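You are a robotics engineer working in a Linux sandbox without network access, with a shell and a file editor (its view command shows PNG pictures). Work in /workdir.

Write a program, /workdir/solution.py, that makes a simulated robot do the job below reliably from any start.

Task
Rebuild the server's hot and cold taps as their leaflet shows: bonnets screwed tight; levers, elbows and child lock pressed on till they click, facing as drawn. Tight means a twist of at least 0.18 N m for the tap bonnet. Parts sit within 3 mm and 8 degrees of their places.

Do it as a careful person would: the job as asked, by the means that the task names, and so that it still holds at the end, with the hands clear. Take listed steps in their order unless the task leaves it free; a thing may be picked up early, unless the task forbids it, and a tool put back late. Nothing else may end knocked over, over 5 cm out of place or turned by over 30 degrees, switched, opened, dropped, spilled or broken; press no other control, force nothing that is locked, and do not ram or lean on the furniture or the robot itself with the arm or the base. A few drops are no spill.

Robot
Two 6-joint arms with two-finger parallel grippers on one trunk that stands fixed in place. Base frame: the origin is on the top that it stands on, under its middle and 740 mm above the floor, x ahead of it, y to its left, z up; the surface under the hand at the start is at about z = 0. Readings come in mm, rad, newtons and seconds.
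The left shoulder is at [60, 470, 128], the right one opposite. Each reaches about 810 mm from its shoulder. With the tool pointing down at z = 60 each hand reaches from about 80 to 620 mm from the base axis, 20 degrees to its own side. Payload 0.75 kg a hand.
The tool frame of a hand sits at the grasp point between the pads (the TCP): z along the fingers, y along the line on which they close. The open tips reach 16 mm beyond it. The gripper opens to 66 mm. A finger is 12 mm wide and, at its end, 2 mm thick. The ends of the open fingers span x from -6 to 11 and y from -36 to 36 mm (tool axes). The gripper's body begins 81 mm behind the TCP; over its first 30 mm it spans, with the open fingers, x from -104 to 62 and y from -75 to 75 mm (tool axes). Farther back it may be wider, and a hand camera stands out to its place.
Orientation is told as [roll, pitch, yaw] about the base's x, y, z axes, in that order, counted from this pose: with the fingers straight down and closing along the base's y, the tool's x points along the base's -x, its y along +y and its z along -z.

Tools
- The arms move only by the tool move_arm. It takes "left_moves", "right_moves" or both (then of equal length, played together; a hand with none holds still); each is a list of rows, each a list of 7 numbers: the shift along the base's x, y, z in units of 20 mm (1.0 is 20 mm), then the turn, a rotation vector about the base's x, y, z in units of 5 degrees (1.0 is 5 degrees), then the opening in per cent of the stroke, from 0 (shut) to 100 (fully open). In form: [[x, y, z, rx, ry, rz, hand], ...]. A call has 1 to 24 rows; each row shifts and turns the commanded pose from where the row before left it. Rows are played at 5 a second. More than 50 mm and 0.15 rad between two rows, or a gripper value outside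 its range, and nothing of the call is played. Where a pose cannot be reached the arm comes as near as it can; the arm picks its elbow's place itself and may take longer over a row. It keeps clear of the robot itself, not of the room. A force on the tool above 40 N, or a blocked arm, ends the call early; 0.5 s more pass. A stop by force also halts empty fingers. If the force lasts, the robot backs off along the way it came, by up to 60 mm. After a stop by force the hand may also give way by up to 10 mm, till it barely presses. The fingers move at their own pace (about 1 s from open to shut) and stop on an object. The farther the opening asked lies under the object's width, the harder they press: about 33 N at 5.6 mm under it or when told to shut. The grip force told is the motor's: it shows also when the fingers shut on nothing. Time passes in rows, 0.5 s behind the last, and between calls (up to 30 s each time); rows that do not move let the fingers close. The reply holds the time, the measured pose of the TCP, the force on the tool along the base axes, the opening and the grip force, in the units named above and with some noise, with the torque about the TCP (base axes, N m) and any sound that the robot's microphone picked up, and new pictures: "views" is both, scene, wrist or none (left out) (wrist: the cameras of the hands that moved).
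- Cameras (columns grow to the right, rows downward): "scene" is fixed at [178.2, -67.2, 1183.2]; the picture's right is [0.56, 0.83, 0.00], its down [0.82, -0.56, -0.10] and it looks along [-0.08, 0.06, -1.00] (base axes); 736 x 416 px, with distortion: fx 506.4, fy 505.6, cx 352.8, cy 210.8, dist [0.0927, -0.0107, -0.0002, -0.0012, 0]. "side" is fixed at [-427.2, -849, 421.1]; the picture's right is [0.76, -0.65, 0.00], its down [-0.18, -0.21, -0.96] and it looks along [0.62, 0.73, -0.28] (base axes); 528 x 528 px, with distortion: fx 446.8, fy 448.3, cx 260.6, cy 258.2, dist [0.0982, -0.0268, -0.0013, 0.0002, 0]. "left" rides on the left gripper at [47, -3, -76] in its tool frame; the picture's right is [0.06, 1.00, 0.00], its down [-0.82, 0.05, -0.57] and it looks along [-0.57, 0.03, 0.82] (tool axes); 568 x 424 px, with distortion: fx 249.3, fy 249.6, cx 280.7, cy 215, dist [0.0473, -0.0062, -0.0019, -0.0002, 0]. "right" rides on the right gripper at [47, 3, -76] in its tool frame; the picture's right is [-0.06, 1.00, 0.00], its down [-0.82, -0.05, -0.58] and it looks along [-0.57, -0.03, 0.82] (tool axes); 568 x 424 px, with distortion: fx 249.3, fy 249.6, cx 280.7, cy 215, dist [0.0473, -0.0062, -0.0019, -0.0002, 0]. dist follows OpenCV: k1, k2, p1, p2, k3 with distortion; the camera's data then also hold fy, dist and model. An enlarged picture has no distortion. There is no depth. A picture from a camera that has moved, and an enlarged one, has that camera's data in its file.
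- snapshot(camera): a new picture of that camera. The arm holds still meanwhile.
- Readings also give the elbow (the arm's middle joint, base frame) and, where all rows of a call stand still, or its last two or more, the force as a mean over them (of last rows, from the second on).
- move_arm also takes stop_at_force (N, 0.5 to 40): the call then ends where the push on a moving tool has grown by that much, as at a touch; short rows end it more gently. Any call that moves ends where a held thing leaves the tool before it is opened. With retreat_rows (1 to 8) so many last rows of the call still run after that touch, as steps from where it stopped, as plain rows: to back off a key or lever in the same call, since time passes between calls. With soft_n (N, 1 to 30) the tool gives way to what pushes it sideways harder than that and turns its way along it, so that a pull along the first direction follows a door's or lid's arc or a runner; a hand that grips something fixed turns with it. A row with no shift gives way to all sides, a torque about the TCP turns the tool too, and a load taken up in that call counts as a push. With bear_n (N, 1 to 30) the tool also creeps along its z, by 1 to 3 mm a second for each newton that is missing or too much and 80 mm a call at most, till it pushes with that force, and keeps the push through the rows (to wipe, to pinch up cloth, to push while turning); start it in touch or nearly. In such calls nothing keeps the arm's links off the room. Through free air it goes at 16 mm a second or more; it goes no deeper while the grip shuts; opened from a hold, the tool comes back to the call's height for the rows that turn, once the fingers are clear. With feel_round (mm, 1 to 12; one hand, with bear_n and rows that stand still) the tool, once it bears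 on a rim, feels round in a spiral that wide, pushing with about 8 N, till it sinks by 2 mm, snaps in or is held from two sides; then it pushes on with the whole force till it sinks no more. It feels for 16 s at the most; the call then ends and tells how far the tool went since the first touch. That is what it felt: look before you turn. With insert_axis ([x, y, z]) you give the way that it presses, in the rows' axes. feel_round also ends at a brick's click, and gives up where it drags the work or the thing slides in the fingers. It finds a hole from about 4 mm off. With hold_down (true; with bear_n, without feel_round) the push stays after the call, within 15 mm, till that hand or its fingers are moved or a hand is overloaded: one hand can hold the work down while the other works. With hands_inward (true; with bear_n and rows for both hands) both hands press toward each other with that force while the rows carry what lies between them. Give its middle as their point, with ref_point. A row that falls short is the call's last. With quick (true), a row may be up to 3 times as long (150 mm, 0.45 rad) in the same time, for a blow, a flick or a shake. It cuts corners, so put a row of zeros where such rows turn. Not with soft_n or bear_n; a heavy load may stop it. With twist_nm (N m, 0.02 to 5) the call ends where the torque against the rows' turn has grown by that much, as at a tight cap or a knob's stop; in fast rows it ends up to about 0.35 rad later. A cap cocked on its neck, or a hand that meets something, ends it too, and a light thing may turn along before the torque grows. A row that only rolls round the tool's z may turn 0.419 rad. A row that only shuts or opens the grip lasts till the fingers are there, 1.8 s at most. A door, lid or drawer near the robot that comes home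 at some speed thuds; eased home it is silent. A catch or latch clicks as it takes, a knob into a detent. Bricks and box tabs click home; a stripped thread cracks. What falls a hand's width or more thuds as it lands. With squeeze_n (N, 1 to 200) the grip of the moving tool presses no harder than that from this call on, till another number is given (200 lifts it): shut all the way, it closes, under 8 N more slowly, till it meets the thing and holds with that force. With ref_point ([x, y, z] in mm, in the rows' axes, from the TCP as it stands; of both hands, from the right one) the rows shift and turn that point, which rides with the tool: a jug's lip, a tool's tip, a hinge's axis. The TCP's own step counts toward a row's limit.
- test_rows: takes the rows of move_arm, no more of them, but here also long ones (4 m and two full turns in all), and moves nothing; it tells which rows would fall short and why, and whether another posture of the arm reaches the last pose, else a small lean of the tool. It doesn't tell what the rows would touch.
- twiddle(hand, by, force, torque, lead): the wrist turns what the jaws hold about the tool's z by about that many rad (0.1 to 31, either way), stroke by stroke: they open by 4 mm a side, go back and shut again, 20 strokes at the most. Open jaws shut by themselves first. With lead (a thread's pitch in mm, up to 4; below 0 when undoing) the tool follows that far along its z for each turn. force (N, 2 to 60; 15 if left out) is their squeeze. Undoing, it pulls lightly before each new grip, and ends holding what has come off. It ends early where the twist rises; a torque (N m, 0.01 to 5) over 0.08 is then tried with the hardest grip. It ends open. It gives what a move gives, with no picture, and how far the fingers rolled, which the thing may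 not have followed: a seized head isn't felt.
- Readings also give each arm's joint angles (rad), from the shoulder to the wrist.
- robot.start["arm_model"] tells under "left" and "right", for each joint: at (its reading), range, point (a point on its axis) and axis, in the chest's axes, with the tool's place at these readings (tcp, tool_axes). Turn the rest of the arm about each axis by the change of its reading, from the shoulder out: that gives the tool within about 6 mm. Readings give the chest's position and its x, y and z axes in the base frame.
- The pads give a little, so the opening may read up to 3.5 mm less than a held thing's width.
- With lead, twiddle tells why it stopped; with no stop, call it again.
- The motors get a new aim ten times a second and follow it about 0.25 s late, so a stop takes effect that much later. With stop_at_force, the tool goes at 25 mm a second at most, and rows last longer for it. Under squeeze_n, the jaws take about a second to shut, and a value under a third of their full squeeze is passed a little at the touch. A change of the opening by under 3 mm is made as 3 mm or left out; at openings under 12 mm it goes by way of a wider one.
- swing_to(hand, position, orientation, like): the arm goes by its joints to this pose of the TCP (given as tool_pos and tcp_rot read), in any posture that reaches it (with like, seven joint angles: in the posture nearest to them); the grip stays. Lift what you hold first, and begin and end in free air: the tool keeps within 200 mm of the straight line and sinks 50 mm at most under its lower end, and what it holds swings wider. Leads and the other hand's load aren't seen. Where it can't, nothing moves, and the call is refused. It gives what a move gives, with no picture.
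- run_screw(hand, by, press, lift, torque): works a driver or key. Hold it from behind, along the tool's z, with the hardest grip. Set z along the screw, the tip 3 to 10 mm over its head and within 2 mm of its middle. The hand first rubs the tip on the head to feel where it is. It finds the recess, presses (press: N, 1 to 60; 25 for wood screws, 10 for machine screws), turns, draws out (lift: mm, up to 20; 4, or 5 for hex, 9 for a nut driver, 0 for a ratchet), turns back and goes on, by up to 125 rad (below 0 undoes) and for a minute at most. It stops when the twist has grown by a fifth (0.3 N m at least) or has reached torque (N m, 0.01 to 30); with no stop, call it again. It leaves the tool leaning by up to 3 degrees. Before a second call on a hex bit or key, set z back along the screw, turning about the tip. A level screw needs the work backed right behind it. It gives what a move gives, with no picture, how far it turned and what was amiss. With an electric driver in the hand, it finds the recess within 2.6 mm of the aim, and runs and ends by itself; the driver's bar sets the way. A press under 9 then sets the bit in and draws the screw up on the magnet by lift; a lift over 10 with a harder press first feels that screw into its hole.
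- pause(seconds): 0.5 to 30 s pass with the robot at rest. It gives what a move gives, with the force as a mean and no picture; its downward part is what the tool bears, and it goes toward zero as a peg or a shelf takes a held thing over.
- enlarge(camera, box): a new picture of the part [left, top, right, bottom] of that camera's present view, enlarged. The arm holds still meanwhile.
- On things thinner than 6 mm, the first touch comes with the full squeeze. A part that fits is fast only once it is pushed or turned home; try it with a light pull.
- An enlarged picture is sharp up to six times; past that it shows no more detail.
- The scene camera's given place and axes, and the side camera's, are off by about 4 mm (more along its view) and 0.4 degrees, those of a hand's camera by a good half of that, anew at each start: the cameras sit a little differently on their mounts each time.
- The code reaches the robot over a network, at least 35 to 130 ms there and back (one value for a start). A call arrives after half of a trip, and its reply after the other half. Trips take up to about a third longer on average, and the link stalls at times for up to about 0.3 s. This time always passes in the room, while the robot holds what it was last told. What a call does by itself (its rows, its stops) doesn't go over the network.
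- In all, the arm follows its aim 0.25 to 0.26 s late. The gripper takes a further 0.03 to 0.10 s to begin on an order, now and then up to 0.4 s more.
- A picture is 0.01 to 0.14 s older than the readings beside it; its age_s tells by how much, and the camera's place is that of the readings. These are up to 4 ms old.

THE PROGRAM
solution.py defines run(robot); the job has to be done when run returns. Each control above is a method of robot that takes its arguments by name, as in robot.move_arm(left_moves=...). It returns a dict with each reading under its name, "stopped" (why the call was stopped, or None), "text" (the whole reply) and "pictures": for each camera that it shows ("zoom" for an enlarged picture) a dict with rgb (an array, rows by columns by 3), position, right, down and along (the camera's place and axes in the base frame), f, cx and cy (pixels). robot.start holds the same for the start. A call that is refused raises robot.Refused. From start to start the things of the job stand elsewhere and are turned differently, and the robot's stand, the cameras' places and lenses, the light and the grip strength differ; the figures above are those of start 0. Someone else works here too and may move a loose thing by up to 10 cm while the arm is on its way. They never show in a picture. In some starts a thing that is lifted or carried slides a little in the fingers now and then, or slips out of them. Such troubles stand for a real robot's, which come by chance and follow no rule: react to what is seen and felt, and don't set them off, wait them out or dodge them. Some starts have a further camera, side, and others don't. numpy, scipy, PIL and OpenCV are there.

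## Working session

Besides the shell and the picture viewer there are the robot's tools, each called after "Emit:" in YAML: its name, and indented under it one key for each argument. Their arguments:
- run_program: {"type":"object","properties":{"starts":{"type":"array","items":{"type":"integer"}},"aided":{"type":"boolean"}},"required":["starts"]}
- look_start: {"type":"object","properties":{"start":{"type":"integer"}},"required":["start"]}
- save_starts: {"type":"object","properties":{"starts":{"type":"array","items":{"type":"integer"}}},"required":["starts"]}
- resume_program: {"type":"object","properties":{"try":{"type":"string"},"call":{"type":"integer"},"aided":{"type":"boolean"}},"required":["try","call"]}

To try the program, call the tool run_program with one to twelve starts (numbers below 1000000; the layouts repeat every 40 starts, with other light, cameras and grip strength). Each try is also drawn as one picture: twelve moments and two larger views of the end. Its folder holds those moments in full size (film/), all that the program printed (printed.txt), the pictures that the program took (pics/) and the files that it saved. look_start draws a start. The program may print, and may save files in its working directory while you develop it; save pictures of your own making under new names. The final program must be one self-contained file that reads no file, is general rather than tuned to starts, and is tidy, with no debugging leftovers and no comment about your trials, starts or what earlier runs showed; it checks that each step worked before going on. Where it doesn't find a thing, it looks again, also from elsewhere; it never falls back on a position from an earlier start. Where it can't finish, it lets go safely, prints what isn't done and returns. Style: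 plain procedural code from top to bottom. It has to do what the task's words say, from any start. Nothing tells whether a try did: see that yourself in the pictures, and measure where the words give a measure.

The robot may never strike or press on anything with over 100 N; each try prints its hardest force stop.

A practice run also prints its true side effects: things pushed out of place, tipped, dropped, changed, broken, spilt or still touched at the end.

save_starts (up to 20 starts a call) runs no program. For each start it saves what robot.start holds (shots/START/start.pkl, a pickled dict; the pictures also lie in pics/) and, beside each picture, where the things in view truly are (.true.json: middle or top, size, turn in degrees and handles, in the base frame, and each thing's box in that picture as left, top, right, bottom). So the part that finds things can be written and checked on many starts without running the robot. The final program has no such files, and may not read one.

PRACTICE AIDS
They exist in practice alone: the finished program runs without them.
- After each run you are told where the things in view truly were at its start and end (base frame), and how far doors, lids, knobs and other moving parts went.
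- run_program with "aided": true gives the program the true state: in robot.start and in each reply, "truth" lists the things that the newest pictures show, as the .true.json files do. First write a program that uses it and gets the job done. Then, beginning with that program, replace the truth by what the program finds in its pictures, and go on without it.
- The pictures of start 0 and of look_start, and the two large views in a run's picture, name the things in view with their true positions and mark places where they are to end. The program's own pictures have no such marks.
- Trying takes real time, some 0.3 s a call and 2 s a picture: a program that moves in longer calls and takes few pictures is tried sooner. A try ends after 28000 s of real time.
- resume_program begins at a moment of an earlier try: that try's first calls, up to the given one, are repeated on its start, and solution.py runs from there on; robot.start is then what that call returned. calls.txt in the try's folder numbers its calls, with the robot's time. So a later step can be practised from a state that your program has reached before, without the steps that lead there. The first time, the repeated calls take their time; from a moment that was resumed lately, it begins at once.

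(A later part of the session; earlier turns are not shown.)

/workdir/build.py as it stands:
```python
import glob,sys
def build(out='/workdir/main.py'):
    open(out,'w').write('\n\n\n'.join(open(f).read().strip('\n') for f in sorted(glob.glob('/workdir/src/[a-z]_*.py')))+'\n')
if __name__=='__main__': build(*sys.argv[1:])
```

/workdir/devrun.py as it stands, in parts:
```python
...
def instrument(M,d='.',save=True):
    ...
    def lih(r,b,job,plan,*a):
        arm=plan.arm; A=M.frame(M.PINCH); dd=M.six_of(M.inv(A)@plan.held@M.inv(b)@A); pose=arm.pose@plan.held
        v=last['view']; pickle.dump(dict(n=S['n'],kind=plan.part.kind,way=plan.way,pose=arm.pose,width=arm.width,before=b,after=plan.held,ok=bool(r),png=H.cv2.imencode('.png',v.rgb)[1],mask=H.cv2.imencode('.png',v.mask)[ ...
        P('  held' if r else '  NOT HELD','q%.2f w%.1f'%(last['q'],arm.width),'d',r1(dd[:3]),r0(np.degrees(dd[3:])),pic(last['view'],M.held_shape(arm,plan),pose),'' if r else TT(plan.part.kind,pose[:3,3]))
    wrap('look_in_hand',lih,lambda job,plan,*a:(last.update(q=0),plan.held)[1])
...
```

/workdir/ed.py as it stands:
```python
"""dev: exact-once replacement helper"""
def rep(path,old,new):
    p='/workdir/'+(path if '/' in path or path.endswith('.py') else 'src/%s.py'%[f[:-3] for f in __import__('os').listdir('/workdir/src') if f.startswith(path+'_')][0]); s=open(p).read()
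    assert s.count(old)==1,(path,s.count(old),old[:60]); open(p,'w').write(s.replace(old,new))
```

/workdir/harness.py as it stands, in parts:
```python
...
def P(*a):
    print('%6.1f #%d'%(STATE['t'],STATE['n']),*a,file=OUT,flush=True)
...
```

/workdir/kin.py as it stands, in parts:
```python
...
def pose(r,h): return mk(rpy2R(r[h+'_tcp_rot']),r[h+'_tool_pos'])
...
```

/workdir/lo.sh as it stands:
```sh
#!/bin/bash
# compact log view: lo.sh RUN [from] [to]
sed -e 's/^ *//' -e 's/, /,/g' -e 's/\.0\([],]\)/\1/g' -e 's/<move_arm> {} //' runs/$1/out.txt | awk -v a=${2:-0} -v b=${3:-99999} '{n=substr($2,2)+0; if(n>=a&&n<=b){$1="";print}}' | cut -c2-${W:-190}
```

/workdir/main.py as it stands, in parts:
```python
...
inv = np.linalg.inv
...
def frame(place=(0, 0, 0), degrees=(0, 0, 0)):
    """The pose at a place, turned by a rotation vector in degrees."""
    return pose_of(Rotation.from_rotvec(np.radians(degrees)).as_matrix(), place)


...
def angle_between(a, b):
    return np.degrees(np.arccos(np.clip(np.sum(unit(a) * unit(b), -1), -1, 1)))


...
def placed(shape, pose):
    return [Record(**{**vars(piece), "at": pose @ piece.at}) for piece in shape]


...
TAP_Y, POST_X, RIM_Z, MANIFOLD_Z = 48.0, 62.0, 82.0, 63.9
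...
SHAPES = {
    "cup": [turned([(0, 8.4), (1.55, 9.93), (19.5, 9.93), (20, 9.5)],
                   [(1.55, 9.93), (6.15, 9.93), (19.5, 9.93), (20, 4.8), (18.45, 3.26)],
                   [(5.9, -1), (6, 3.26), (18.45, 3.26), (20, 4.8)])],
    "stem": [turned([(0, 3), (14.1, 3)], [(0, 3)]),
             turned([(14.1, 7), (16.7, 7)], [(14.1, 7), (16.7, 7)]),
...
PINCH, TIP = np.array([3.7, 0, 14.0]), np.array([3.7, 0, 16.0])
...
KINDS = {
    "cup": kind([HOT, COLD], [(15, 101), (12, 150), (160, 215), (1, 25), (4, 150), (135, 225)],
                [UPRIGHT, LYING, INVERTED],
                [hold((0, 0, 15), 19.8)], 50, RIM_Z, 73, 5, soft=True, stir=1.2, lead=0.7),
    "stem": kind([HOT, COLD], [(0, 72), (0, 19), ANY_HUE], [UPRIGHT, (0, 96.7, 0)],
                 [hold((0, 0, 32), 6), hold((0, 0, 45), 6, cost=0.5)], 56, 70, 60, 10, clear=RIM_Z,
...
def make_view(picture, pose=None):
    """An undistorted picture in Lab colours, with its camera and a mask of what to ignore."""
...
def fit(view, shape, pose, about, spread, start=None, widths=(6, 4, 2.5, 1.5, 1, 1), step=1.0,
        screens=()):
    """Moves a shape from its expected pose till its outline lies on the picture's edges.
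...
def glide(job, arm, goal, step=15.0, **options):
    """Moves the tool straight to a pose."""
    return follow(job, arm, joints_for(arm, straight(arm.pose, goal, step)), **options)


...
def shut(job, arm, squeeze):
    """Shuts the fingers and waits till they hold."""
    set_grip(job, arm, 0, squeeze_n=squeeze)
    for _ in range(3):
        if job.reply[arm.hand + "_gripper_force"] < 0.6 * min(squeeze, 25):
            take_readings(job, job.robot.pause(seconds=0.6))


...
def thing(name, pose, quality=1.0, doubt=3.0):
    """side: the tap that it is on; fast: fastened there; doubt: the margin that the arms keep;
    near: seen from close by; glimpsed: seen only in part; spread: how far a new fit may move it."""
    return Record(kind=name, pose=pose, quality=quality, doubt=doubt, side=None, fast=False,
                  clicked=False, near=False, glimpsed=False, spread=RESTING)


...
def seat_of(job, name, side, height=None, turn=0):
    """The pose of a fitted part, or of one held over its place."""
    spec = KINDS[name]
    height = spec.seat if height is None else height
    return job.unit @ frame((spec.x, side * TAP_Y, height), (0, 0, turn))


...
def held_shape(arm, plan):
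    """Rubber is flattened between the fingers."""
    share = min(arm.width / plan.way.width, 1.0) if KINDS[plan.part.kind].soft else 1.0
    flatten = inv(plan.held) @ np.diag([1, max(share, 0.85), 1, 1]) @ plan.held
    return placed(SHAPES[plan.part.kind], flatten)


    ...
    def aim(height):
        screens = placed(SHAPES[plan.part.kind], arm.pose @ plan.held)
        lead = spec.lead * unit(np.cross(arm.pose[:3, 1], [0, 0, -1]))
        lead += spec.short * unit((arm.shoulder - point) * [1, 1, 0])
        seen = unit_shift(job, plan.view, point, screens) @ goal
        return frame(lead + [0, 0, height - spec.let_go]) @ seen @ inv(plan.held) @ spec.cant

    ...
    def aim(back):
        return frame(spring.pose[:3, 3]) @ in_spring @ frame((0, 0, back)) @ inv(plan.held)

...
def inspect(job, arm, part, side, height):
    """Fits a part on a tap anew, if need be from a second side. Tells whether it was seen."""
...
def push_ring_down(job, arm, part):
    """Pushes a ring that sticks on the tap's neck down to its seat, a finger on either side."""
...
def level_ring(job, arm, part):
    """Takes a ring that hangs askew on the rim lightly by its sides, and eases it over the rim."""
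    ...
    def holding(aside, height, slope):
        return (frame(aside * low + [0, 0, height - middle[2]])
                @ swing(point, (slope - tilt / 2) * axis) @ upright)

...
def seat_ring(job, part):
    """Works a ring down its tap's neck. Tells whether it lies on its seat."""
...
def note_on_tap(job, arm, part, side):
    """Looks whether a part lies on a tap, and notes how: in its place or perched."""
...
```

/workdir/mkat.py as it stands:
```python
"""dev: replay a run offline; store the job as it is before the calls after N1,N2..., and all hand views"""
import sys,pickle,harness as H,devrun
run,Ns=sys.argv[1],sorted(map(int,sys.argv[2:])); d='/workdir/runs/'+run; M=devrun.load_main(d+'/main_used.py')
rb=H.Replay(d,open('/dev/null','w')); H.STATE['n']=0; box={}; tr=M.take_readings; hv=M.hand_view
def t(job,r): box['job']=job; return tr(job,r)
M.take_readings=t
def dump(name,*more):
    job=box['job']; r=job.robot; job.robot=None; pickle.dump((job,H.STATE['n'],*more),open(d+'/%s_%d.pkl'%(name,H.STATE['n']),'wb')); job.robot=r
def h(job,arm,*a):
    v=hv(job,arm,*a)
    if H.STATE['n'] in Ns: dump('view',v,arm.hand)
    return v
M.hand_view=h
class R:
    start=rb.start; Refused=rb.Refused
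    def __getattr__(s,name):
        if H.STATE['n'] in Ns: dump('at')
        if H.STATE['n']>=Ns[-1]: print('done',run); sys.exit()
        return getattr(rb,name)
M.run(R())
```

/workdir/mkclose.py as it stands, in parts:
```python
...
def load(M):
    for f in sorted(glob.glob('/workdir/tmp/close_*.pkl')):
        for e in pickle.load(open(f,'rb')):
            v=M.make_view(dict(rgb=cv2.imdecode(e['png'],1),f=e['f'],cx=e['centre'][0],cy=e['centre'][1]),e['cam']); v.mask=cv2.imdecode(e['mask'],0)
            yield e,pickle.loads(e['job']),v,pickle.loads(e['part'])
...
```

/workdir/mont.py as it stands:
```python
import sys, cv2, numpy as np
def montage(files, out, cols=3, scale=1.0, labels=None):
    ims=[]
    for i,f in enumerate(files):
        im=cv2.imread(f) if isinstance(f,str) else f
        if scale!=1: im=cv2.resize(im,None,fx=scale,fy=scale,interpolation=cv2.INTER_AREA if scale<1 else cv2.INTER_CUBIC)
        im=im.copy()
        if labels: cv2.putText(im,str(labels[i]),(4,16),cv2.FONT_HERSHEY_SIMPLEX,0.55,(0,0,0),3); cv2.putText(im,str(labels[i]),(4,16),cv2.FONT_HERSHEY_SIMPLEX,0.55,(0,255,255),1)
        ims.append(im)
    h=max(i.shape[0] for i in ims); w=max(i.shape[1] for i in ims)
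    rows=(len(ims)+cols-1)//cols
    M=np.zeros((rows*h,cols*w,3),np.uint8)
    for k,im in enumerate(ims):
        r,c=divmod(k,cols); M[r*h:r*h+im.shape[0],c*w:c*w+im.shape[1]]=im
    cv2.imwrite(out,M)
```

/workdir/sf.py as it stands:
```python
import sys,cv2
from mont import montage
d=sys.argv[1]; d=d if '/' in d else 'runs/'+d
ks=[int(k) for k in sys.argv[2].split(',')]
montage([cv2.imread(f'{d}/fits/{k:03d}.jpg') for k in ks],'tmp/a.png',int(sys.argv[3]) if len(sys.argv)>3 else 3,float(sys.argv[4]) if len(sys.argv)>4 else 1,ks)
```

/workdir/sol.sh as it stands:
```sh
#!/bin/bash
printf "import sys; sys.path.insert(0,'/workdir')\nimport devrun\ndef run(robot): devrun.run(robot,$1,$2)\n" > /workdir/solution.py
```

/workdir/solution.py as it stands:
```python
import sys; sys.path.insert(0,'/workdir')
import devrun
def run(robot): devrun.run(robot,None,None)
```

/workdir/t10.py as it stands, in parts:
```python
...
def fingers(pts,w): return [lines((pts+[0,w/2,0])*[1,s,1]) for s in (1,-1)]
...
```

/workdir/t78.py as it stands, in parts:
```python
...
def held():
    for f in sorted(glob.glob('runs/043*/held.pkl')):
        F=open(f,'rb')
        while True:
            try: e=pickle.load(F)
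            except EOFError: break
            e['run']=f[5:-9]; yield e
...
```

View /workdir/tmp/a.png

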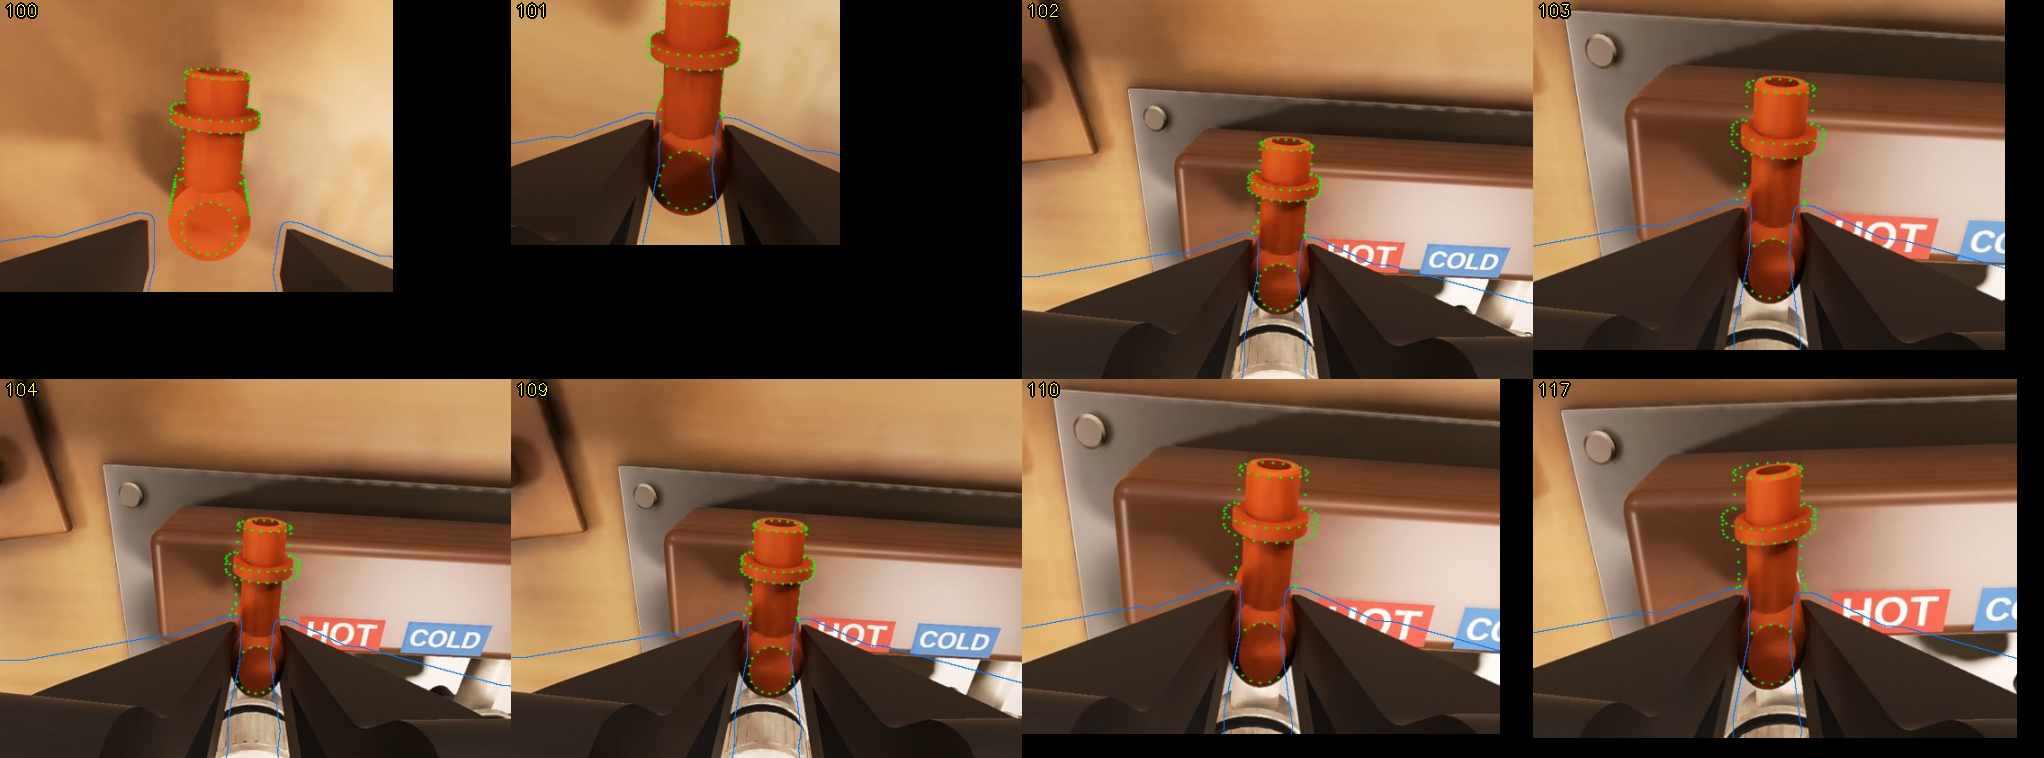

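```bash
cd /workdir && cat > t91.py <<'E'
import sys,pickle,glob,main as M,numpy as np,cv2
def recs(run):
    f=open('runs/%s/held.pkl'%run,'rb')
    while True:
        try: yield pickle.load(f)
        except EOFError: return
def view_of(r):
    rgb=cv2.imdecode(r['png'],1); v=M.make_view(dict(rgb=rgb,f=r['f'],cx=r['centre'][0],cy=r['centre'][1]),r['cam']); v.mask=cv2.imdecode(r['mask'],0); return v
if __name__=='__main__':
  for run in sys.argv[2:]:
    out=[]
    for r in recs(run):
        if r['kind']!=sys.argv[1]: continue
        v=view_of(r); about=r['pose']@M.frame(M.PINCH); qs=[]; S=(1,.92,.85,.78,.7,.62)
        for s in S:
            fl=M.inv(r['after'])@np.diag([1,s,1,1])@r['after']
            qs.append(M.fit(v,M.placed(M.SHAPES[r['kind']],fl),r['pose']@r['after'],about,(1,.3,1.5,1.5,3,4),None,(5,4,2.5,1.5,1,1),0.6).quality)
        out.append('%.2f:%.2f(%d)'%(r['width']/r['way'].width,S[int(np.argmax(qs))],100*max(qs)))
    print(run[-4:],' '.join(out[:26]),flush=True)
E
(./py t91.py elbow 057_start1055 057_start1054 057_start1057 057_start1062 & ./py t91.py cup 057_start1055 057_start1054 057_start1057; ./py t91.py elbow 055_start1041 055_start1045; wait)
```

```text
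1055 0.75:0.78(77) 0.75:0.78(75) 0.75:0.78(70) 0.81:0.85(82) 0.81:0.85(84) 0.81:0.85(83)
1054 0.82:0.85(67) 0.82:0.85(73) 0.82:0.85(75) 0.79:0.85(75) 0.79:0.85(71) 0.79:0.85(75)
1057 0.77:0.85(73) 0.77:0.85(71) 0.77:0.85(67) 0.82:0.85(71) 0.82:0.85(69) 0.82:0.85(74)
1041 0.85:0.85(91) 0.85:0.85(87) 0.83:0.85(73) 0.83:0.85(82) 0.76:0.78(72) 0.80:0.92(77) 0.91:1.00(75) 0.83:0.85(82) 0.83:0.85(83) 0.76:0.78(64) 0.78:0.92(72) 0.91:1.00(85)
1045 0.84:0.85(86) 0.84:0.85(84) 0.78:0.85(73) 0.82:0.92(85) 0.92:1.00(82) 0.84:0.85(75) 0.84:0.85(76) 0.81:0.85(80) 0.82:0.92(73) 0.93:1.00(72)
1055 0.84:0.85(83) 0.84:0.85(79) 0.84:0.85(88) 0.84:0.85(89) 0.76:0.85(58) 0.76:0.78(67) 0.61:0.70(77) 0.61:0.70(78) 0.80:0.85(70) 0.80:0.85(77) 0.63:0.70(74) 0.63:0.70(78) 0.82:0.85(78) 0.82:0.85(70) 0.63:0.70(59) 0.63:0.70(62) 0.76:0.85(58) 0.76:0.78(67) 0.61:0.70(79) 0.61:0.70(80) 0.76:0.78(63) 0.76:0.78(70) 0.63:0.70(55) 0.63:0.70(60) 0.80:0.85(75) 0.80:0.85(79)
1054 0.85:0.85(87) 0.85:0.85(84) 0.83:0.85(84) 0.83:0.85(82) 0.79:0.85(76) 0.84:0.92(73) 0.92:1.00(78) 0.81:0.85(72) 0.81:0.85(70) 0.81:0.85(64) 0.83:0.92(73) 0.94:1.00(76)
1057 0.86:0.85(86) 0.86:0.85(86) 0.83:0.85(90) 0.83:0.85(89) 0.78:0.85(76) 0.80:0.92(85) 0.92:1.00(84) 0.85:0.85(88) 0.85:0.85(86) 0.84:0.85(90) 0.86:0.85(83) 0.84:0.85(74) 0.84:0.85(69) 0.91:1.00(80)
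1062 0.83:0.85(83) 0.83:0.85(82) 0.82:0.85(83) 0.83:0.92(82) 0.92:1.00(80) 0.92:1.00(80) 0.92:1.00(80) 0.86:0.85(71) 0.87:0.85(76) 0.82:0.85(80) 0.87:1.00(67) 0.94:1.00(82)
```

```bash
cd /workdir && for d in runs/05[357]_*; do echo -n "${d: -4}: "; grep -h "INSPECT ring.*True q\|light grip\|down on ring" $d/out.txt | sed -E 's/.*INSPECT ring (-?1) True.*tilt([0-9]+) turn.*/t\2/; s/.*light grip w([0-9.]+) f([0-9.]+)/L/; s/.*down on ring (l|r).*roll(-?[0-9]+).*/\1\2/' | tr '\n' ' '; echo; done | grep "L"; ./py sf.py 057_start1066 62,63,64,71 4 0.9; ./py mkat.py 057_start1066 347
```

```text
1028: t23 r-6 L t1 t32 r87 L t0 
1038: t35 l25 L t0 t0 
1043: t35 r41 L t0 t1 
1056: t24 l86 L t0 t14 l88 t0 
1066: t24 l1 L t24 l3 L t28 l5 L t19 l6 L t22 l9 L t26 l6 L t27 l7 L t22 l10 L t29 t29 l3 L t15 l2 L t0 t0 
done 057_start1066
```

View /workdir/tmp/a.png

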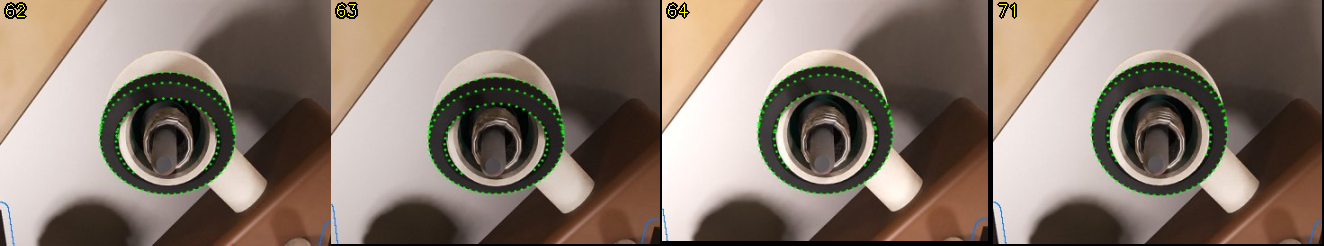

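```bash
cd /workdir && cat > tmp/e.py <<'E'
from ed import rep
rep('k','''def level_ring(job, arm, part):
    """Takes a ring that hangs askew on the rim lightly by its sides, and eases it over the rim."""''','''def level_ring(job, arm, part, pull):
    """Takes a ring that hangs askew on the rim lightly by its sides, and eases it over the rim,
    pulling it some way toward its high side."""''')
rep('k','''    stages = [arm.pose, holding(-0.3, RIM_Z + 0.8, 9), holding(-0.6, RIM_Z - 2.5, 0),
              holding(0, 73, 0)]''','''    stages = [arm.pose, holding(0.3 - pull, RIM_Z + 0.8, 9), holding(-pull, RIM_Z - 2.5, 0),
              holding(0, 73, 0)]''')
rep('k','''        askew = angle_between(part.pose[:3, 2], [0, 0, 1]) > (19 if attempt % 2 == 0 else 12)
        (level_ring if askew else push_ring_down)(job, arm, part)
''','''        if angle_between(part.pose[:3, 2], [0, 0, 1]) > (19 if attempt % 2 == 0 else 12):
            level_ring(job, arm, part, (0.6, 1.6, 2.6, 1.1)[attempt % 4])
        else:
            push_ring_down(job, arm, part)
''')
rep('j','''def held_shape(arm, plan):
    """Rubber is flattened between the fingers."""
    share = min(arm.width / plan.way.width, 1.0) if KINDS[plan.part.kind].soft else 1.0
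    flatten = inv(plan.held) @ np.diag([1, max(share, 0.85), 1, 1]) @ plan.held
    return placed(SHAPES[plan.part.kind], flatten)
''','''def held_shapes(arm, plan):
    """Rubber is flattened between the fingers, to their opening and what the pads give."""
    shares = {min((arm.width + give) / plan.way.width, 1) for give in (0.5, 1.4, 2.3)}
    return [placed(SHAPES[plan.part.kind], inv(plan.held) @ np.diag([1, share, 1, 1]) @ plan.held)
            for share in (shares if KINDS[plan.part.kind].soft else [1])]
''')
rep('j','''    shape, about = held_shape(arm, plan), arm.pose @ frame(PINCH)
''','''    about = arm.pose @ frame(PINCH)
''')
rep('j','''    found = fit(view, shape, arm.pose @ plan.held, about, narrow, None, widths, 0.6)
''','''    found, shape = max(((fit(view, shape, arm.pose @ plan.held, about, narrow, None, widths, 0.6),
                         shape) for shape in held_shapes(arm, plan)), key=lambda x: x[0].quality)
''')
rep('j','''    if spec.by_feel:
        shut(job, arm, 25)
    for height in sorted({spec.clear + 4, spec.mouth + 4}, reverse=True):
        glide(job, arm, aim(height), 6)
''','''    for height in sorted({spec.clear + 4, spec.mouth + 4}, reverse=True):
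        glide(job, arm, aim(height), 6)
        if spec.by_feel:
            shut(job, arm, 25)
''')
E
./py tmp/e.py && python build.py && sed -i 's/M.held_shape(arm,plan)/M.held_shapes(arm,plan)[0]/' devrun.py && awk 'length>100 {print FNR": "$0}' main.py; cat > hook.py <<'E'
arm=job.arms[0]; part=M.thing('ring',M.seat_of(job,'ring',1))
M.note_on_tap(job,arm,part,1)
M.level_ring(job,arm,part,1.6)
M.inspect(job,arm,part,1,66)
P(M.seat_ring(job,part))
raise RuntimeError('dev: stop')
E
./sol.sh "('057_start1066','ring',347)" None
```

```text
(no output)
```

Emit:
resume_program:
  try: "runs/057_start1066"
  call: 347
  aided: true

```text
start 1066: the program ran to its end; ended at 531 s after 6 calls; force stops 0; side effects: none; picture: runs/058_start1066/film.png
truly, at the start (base frame, mm): valve cup middle [136.0, 140.0, 10.0], turned -111.0 degrees; valve stem middle [283.0, 366.0, 26.0], turned -32.0 degrees; valve spring middle [290.0, 86.0, 6.0], turned 85.0 degrees; sealing ring middle [473.0, 362.0, 21.0], turned -111.0 degrees; valve cup middle [205.0, 20.0, 10.0], turned 81.0 degrees; valve stem middle [312.0, 224.0, 26.0], turned 15.0 degrees; valve spring middle [300.0, -71.0, 8.0], turned 98.0 degrees; sealing ring middle [402.0, -237.0, 21.0], turned -99.0 degrees; tap bonnet middle [349.0, 281.0, 12.0], turned -38.0 degrees; red tap lever middle [272.0, -165.0, 13.0], turned 10.0 degrees; inlet elbow middle [444.0, 111.0, 10.0], turned -15.0 degrees; tap bonnet middle [76.0, -122.0, 12.0], turned 175.0 degrees; blue tap lever middle [231.0, 172.0, 10.0], turned 175.0 degrees; inlet elbow middle [470.0, -6.0, 8.0], turned 32.0 degrees; child lock button middle [459.0, -75.0, 7.0], turned -32.0 degrees; tap parts block middle [456.0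, 318.0, 10.0], turned -111.0 degrees
truly, at the end (base frame, mm): valve cup middle [342.0, 138.0, 60.0], turned -71.0 degrees; valve stem middle [342.0, 43.0, 82.0], turned -87.0 degrees; valve spring middle [340.0, 43.0, 81.0], turned -62.0 degrees; sealing ring middle [343.0, 137.0, 80.0], turned -134.0 degrees; valve cup middle [342.0, 42.0, 60.0], turned 99.0 degrees; valve stem middle [341.0, 138.0, 82.0], turned 15.0 degrees; valve spring middle [343.0, 138.0, 81.0], turned 110.0 degrees; sealing ring middle [402.0, -237.0, 21.0], turned -99.0 degrees; tap bonnet middle [349.0, 281.0, 12.0], turned -38.0 degrees; red tap lever middle [272.0, -165.0, 13.0], turned 10.0 degrees; inlet elbow middle [444.0, 111.0, 10.0], turned -15.0 degrees; tap bonnet middle [76.0, -122.0, 12.0], turned 175.0 degrees; blue tap lever middle [231.0, 172.0, 10.0], turned 175.0 degrees; inlet elbow middle [470.0, -6.0, 8.0], turned 32.0 degrees; child lock button middle [459.0, -75.0, 7.0], turned -32.0 degrees; tap parts block middle [456.0, 318.0, 10.0], turned -111.0 degrees
dle, seat = place_of(part), seat_of(job, "ring", part.side)[:3, 3]
                                   ~~~~~~~^^^^^^^^^^^^^^^^^^^^^^^^
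  File "/workdir/runs/058_start1066/main_used.py", line 1323, in seat_of
    return job.unit @ frame((spec.x, side * TAP_Y, height), (0, 0, turn))
                                     ~~~~~^~~~~~~
TypeError: unsupported operand type(s) for *: 'NoneType' and 'float'
```

```bash
cd /workdir && W=175 ./lo.sh 058_start1066 | sed 's/us q[^ ]* [^ ]* //'; rm hook.py; ./sol.sh "('057_start1055','elbow')" "'red lever'"; grep STEP runs/057_start1055/out.txt | grep elbow
```

```text
#353 INSPECT ring 1 False q1.00 col0.06 [0,0,0] tilt0 turn0 pic1 TRUE [343,137] z[69,90] yaw-134 tilt25
#353 Traceback (most recent call last):
"/workdir/devrun.py",line 98,in run
os.path.exists('/workdir/hook.py'): exec(open('/workdir/hook.py').read(),dict(M=M,job=job,P=P,np=np))

"<string>",line 3,in <module>
"/workdir/runs/058_start1066/main_used.py",line 2178,in level_ring
= place_of(part),seat_of(job,"ring",part.side)[:3,3]

"/workdir/runs/058_start1066/main_used.py",line 1323,in seat_of
job.unit @ frame((spec.x,side * TAP_Y,height),(0,0,turn))

unsupported operand type(s) for *: 'NoneType' and 'float'

#353 END cpu 2
 850.7 #617 STEP elbow cpu 90
```

```bash
cd /workdir && ls && cat solution.py && cat sol.sh && cat devrun.py && wc -l main.py
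```

```text
__pycache__
an.py
build.py
cases.py
dev.py
devrun.py
ds.py
ed.py
exp1.py
exp10.py
exp11.py
exp12.py
exp13.py
exp14.py
exp15.py
exp16.py
exp17.py
exp18.py
exp19.py
exp2.py
exp20.py
exp21.py
exp3.py
exp4.py
exp5.py
exp6.py
exp7.py
exp8.py
exp9.py
fixm.py
good_043.py
good_056.py
gv.py
harness.py
insp.py
jl.py
kin.py
lagfit.py
lg.py
lo.sh
low.py
main.py
mkat.py
mkck.py
mkclose.py
mkfol.py
mkinsp.py
mkscans.py
mktrav.py
mont.py
partm.py
pics
py
rp.py
rs.py
runs
sc.py
sf.py
sfit.py
shapefit.py
shots
sol.sh
solution.py
src
st12.py
start0
t1.py
t10.py
t11.py
t12.py
t13.py
t14.py
t15.py
t16.py
t17.py
t18.py
t19.py
t2.py
t20.py
t21.py
t22.py
t23.py
t24.py
t25.py
t26.py
t27.py
t28.py
t29.py
t3.py
t30.py
t31.py
t32.py
t33.py
t34.py
t35.py
t36.py
t37.py
t38.py
t4.py
t40.py
t41.py
t41s.py
t42.py
t43.py
t5.py
t6.py
t60.py
t61.py
t62.py
t63.py
t64.py
t65.py
t66.py
t7.py
t70.py
t71.py
t72.py
t73.py
t74.py
t75.py
t76.py
t77.py
t78.py
t79.py
t8.py
t80.py
t81.py
t82.py
t83.py
t84.py
t85.py
t86.py
t87.py
t88.py
t89.py
t9.py
t90.py
t91.py
tmp
vis.py
vs.py
import sys; sys.path.insert(0,'/workdir')
import devrun
def run(robot): devrun.run(robot,('057_start1055','elbow'),'red lever')
#!/bin/bash
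printf "import sys; sys.path.insert(0,'/workdir')\nimport devrun\ndef run(robot): devrun.run(robot,$1,$2)\n" > /workdir/solution.py
"""dev only: runs main.run with event logging"""
import sys; sys.path.insert(0,'/workdir')
import harness as H, numpy as np, pickle, os, traceback, time, shutil, importlib.util
from harness import P
NAMES={'cup':'valve cup','stem':'valve stem','spring':'valve spring','ring':'sealing ring','bonnet':'tap bonnet','elbow':'inlet elbow','red lever':'red tap lever','blue lever':'blue tap lever','lock':'child lock button'}
LOOKS=45
def r1(v): return np.round(np.asarray(v,float),1).tolist()
def r0(v): return np.round(np.asarray(v,float)).astype(int).tolist()
def instrument(M,d='.',save=True):
    os.makedirs(d+'/fits',exist_ok=True); S=H.STATE; last={}; HELD=open(d+'/held.pkl','wb')
    def wrap(name,after=None,before=None):
        f=getattr(M,name,None)
        if f is None: return
        def g(*a,**k):
            b=before(*a,**k) if before else None
            r=f(*a,**k)
            if after:
                try: after(r,b,*a,**k)
                except Exception as e: P('logerr',name,repr(e))
            return r
        setattr(M,name,g)
    def pic(view,shape,pose,screens=()):
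        S['k']+=1
        if save: H.cv2.imwrite(d+'/fits/%03d.jpg'%S['k'],H.draw(M,view,shape,pose,screens,step=2),[H.cv2.IMWRITE_JPEG_QUALITY,85])
        return 'pic%d'%S['k']
    def TT(kind,near):
        t=H.truth(NAMES[kind],near)[:1]
        return 'TRUE %s z%s yaw%d tilt%d'%(r0(t[0]['centre'][:2]),r0(t[0]['foot_top_z']),t[0]['yaw'],t[0]['tilt']) if t else ''
    def desc(p): return '%s%s q%.2f%s%s'%(p.kind,r0(M.place_of(p)),p.quality,'' if p.pose[2,2]>.95 else ' up%.1f'%p.pose[2,2],'n' if p.near else '')
    wrap('hand_view',lambda r,b,*a,**k:last.update(view=r))
    wrap('locate',lambda r,b,*a,**k:last.update(loc=r))
    wrap('fit',lambda r,b,*a,**k:last.update(fit=r,q=max(last.get('q',0),r.quality)))
    wrap('colour_share',lambda r,b,*a,**k:last.update(col=r))
    wrap('calibrate',lambda r,b,job:P('CALIB',r,r1(job.unit[:3,3]),[r1(np.degrees(a.offsets)) for a in job.arms]))
    wrap('search',lambda r,b,job,names,*a:P('SEARCHED',names if len(names)==1 else 'all','missing',M.missing(job,names),[desc(p) for p in job.things if p.side is None and (p.quality<.7 if len(names)>1 else p.kind in names)]))
    wrap('look_closer',lambda r,b,job,part,arm=None:P(' closer',desc(part),'->',[desc(p) for p in M.loose(job,part.kind)],pic(last['view'],M.SHAPES[part.kind],min(M.loose(job,part.kind)+[part],key=lambda p:M.norm(M.place_of(p)-M.place_of(part))+20*(p is part)).pose)))
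    wrap('move_part',lambda r,b,job,plan:r or P('MOVE FAILED'),lambda job,plan:P('==',desc(plan.part),'side',plan.target.side,plan.arm.hand,'cost %.1f %.1f'%(plan.cost,plan.way.cost),'sort',r0(plan.way.sort),'q',r1(M.joints_for(plan.arm,plan.part.pose@plan.way.grip))))
    wrap('look_at_part',lambda r,b,job,arm,part,*a:P('  look',r,'q%.2f col%.2f'%(last['loc'].quality,last.get('col',0)),'d',r1(M.place_of(part)-b),pic(last['view'],M.SHAPES[part.kind],last['loc'].pose)),lambda job,arm,part,*a:M.place_of(part))
    wrap('close_on',lambda r,b,job,plan:P('  grip w%.1f f%.1f'%(plan.arm.width,job.reply[plan.arm.hand+'_gripper_force']),'miss',r1(M.miss(plan.arm,plan.start))))
    def lih(r,b,job,plan,*a):
        arm=plan.arm; A=M.frame(M.PINCH); dd=M.six_of(M.inv(A)@plan.held@M.inv(b)@A); pose=arm.pose@plan.held
        v=last['view']; pickle.dump(dict(n=S['n'],kind=plan.part.kind,way=plan.way,pose=arm.pose,width=arm.width,before=b,after=plan.held,ok=bool(r),png=H.cv2.imencode('.png',v.rgb)[1],mask=H.cv2.imencode('.png',v.mask)[1],f=v.f,centre=v.centre,cam=v.pose),HELD); HELD.flush()
        P('  held' if r else '  NOT HELD','q%.2f w%.1f'%(last['q'],arm.width),'d',r1(dd[:3]),r0(np.degrees(dd[3:])),pic(last['view'],M.held_shapes(arm,plan)[0],pose),'' if r else TT(plan.part.kind,pose[:3,3]))
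    wrap('look_in_hand',lih,lambda job,plan,*a:(last.update(q=0),plan.held)[1])
    wrap('unit_shift',lambda r,b,job,view,point,*a:last.update(us='us q%.2f %s'%(last['fit'].quality,r1(M.apply(r,point)-point))))
    wrap('stir_down',lambda r,b,job,arm,start,goal,*a:P('  lowered',r,last.get('us'),'from',b[0],'to',r1(M.apply(arm.pose,M.PINCH)-M.apply(goal,M.PINCH)),'dF',r0(np.array(job.reply[arm.hand+'_ft_force'])-b[1]),'w%.1f'%arm.width,'lean',int(M.angle_between(goal[:3,2],[0,0,-1]))),lambda job,arm,start,*a:(r1(M.apply(arm.pose,M.PINCH)-M.apply(start,M.PINCH)),np.array(job.reply[arm.hand+'_ft_force'])))
    def ins(r,b,job,arm,part,side,*a):
        o=M.inv(M.seat_of(job,part.kind,side))@part.pose
        P('  INSPECT',part.kind,side,r,'q%.2f col%.2f'%(part.quality,last.get('col',0)),r1(o[:3,3]),'tilt%d turn%d'%(M.angle_between(o[:3,2],[0,0,1]),M.heading(o[:3,0])),last.get('us'),pic(last['view'],M.SHAPES[part.kind],part.pose,M.placed(M.UNIT,job.unit)),TT(part.kind,part.pose[:3,3]))
    wrap('inspect',ins)
    wrap('come_down_on',lambda r,b,job,arm,part,h,roll,*a:P('  down on',part.kind,arm.hand,'h%.1f roll%d'%(h,roll),r is not None,last.get('us')))
    def tw(r,b,job,arm,point,first,lastr,*a):
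        if abs(first-lastr)>6 or r>.012: P('   twist %d..%d lag %.3f w%.1f'%(first,lastr,r,arm.width),job.reply[arm.hand+'_torque'],r1(M.apply(arm.pose,M.PINCH)-point))
    wrap('twist',tw)
    wrap('set_grip',lambda r,b,job,arm,o,**k:abs(o-35.4)<.5 and k and P('  light grip w%.1f f%.1f'%(arm.width,job.reply[arm.hand+'_gripper_force'])))
    wrap('settle',lambda r,b,job,arm,goal,*a:a==(0.45,0.9) and P('  ring at',r1(M.apply(arm.pose,M.PINCH)-M.apply(goal,M.PINCH)),'lean',int(M.angle_between(goal[:3,2],[0,0,-1])),'w%.1f'%arm.width,last.get('us')))
    def pl(r,b,job,arm,*a,**k):
        if last.get('pressing'): P('    play',r,'tipz %.1f'%M.apply(arm.pose,M.TIP)[2],job.reply[arm.hand+'_ft_force']) if len(a[0])==11 else None
    wrap('play',pl)
    wrap('press',lambda r,b,job,part:(last.update(pressing=0),P('  PRESSED',part.kind,r,'clicked',part.clicked)),lambda *a:last.update(pressing=1))
    wrap('screw_down',lambda r,b,job,part:P('  SCREWED',r))
    wrap('put_back',None,lambda job,plan:P('PUT BACK',plan.part.kind))
    wrap('put_down',lambda r,b,job,plan:r and P('  put down',r0(job.things[-1].pose[:3,3]),TT(plan.part.kind,job.things[-1].pose[:3,3])))
    wrap('lower',lambda r,b,job,plan,goal,attempt:(r is None or r>=3.2) and P('  STUCK',plan.part.kind,r and round(r,1),'attempt',attempt))
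    wrap('feel_way_in',lambda r,b,job,arm:P('  FELT',r1(arm.pose[:3,3]),arm.order_known,'w%.1f'%arm.width))
    wrap('fasten',lambda r,b,job,part:r or P('FASTEN FAILED',part.kind,part.side))
    wrap('assemble',lambda r,b,job:P('ASSEMBLED',r))
    wrap('confirm',lambda r,b,job,view,part:P('CONFIRM',desc(part),'q%.2f'%last['loc'].quality,last['loc'].count,pic(view,M.SHAPES[part.kind],last['loc'].pose)))
    wrap('look_for_strays',None,lambda job,arm,name:P('STRAYS',name))
    def guard(job,arm,point,distance,*a):
        last['far']=last.get('far',0)+(distance==150)
        if last['far']>LOOKS: raise RuntimeError('dev: search too long')
    wrap('go_look',None,guard)
    wrap('hook_out',lambda r,b,job,plan:P('HOOKED',r,r0(M.place_of(plan.target.hooked)),TT('spring',M.place_of(plan.target.hooked))),lambda job,plan:P('  hook at',r1(M.place_of(plan.target.hooked)),TT('spring',M.place_of(plan.target.hooked))))
    wrap('settle',lambda r,b,job,arm,goal,*a:r or P('  settle failed',r1(M.miss(arm,goal)),r1(arm.q),job.reply[arm.hand+'_ft_force']))
    def ck(job,name):
        rb=job.robot; job.robot=None; pickle.dump((job,S['n']),open(d+'/ck_%s.pkl'%name.replace(' ',''),'wb')); job.robot=rb; P('STEP',name,'cpu %d'%time.process_time())
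    ktd=M.kinds_to_do
    def kinds(job):
        t=ktd(job)
        if t and t[0]!=last.get('step'): last['step']=t[0]; ck(job,t[0])
        return [] if t and t[0]==H.STATE.get('stop') else t
    M.kinds_to_do=kinds
def load_main(path):
    spec=importlib.util.spec_from_file_location('M',path); M=importlib.util.module_from_spec(spec); spec.loader.exec_module(M); return M
def upgrade(M,job,name):
    order=list(M.KINDS); job.in_hand=None
    for t in job.things:
        t.glimpsed=False
        if not hasattr(t,'fast'): t.fast=t.side is not None and order.index(t.kind)<order.index(name); t.clicked=False
def run(robot,resume=None,stop=None):
    shutil.copy('/workdir/main.py','main_used.py'); M=load_main('main_used.py')
    robot=H.Proxy(robot); instrument(M); H.STATE['stop']=stop
    try:
        if resume:
            f='at_%d'%resume[2] if len(resume)==3 else 'ck_'+resume[1].replace(' ','')
            job,n=pickle.load(open('/workdir/runs/%s/%s.pkl'%(resume[0],f),'rb')); job.robot=robot; H.STATE['n']=n; upgrade(M,job,resume[1])
            if os.path.exists('/workdir/hook.py'): exec(open('/workdir/hook.py').read(),dict(M=M,job=job,P=P,np=np))
            print(M.assemble(job)); M.stand_back(job)
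        else: M.run(robot)
    except Exception:
        e=traceback.format_exc(); P('DEV ABORT' if 'dev: ' in e[-60:] else e); print(e[-40:] if 'dev: ' in e[-60:] else e[-400:])
    P('END cpu %d'%time.process_time())
2415 main.py
```

Emit:
resume_program:
  try: "runs/057_start1055"
  call: 617
  aided: true

```text
start 1055: the program ran to its end; ended at 1294 s after 204 calls; force stops 0; side effects: none; picture: runs/059_start1055/film.png
truly, at the start (base frame, mm): valve cup middle [368.0, -69.0, 10.0], turned 155.0 degrees; valve stem middle [204.0, 156.0, 26.0], turned -168.0 degrees; valve spring middle [242.0, 288.0, 8.0], turned -27.0 degrees; sealing ring middle [316.0, 249.0, 21.0], turned -81.0 degrees; valve cup middle [9.0, -191.0, 10.0], turned -59.0 degrees; valve stem middle [118.0, 156.0, 26.0], turned 16.0 degrees; valve spring middle [398.0, 35.0, 8.0], turned -74.0 degrees; sealing ring middle [235.0, -343.0, 21.0], turned -82.0 degrees; tap bonnet middle [182.0, 305.0, 12.0], turned -120.0 degrees; red tap lever middle [26.0, -306.0, 13.0], turned -29.0 degrees; inlet elbow middle [141.0, 223.0, 8.0], turned -3.0 degrees; tap bonnet middle [118.0, -38.0, 12.0], turned -26.0 degrees; blue tap lever middle [437.0, 258.0, 10.0], turned 142.0 degrees; inlet elbow middle [118.0, -119.0, 8.0], turned 52.0 degrees; child lock button middle [127.0, 61.0, 7.0], turned -69.0 degrees; tap parts block middle [324.0, 201.0, 10.0], turned -81.0 degrees
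truly, at the end (base frame, mm): valve cup middle [242.0, 38.0, 60.0], turned -159.0 degrees; valve stem middle [242.0, 38.0, 82.0], turned -165.0 degrees; valve spring middle [242.0, -58.0, 81.0], turned -52.0 degrees; sealing ring middle [242.0, 39.0, 69.0], turned -92.0 degrees; valve cup middle [242.0, -57.0, 60.0], turned -88.0 degrees; valve stem middle [242.0, -57.0, 82.0], turned 16.0 degrees; valve spring middle [242.0, 39.0, 81.0], turned -101.0 degrees; sealing ring middle [241.0, -58.0, 69.0], turned -38.0 degrees; tap bonnet middle [242.0, 38.0, 83.0], turned -121.0 degrees; red tap lever middle [26.0, -306.0, 13.0], turned -29.0 degrees; inlet elbow middle [314.0, -58.0, 78.0], turned -89.0 degrees; tap bonnet middle [242.0, -58.0, 83.0], turned -76.0 degrees; blue tap lever middle [437.0, 258.0, 10.0], turned 142.0 degrees; inlet elbow middle [314.0, 38.0, 78.0], turned -89.0 degrees; child lock button middle [127.0, 61.0, 7.0], turned -69.0 degrees; tap parts block middle [228.0, -296.0, 10.0], turned -82.0 degrees
None
```

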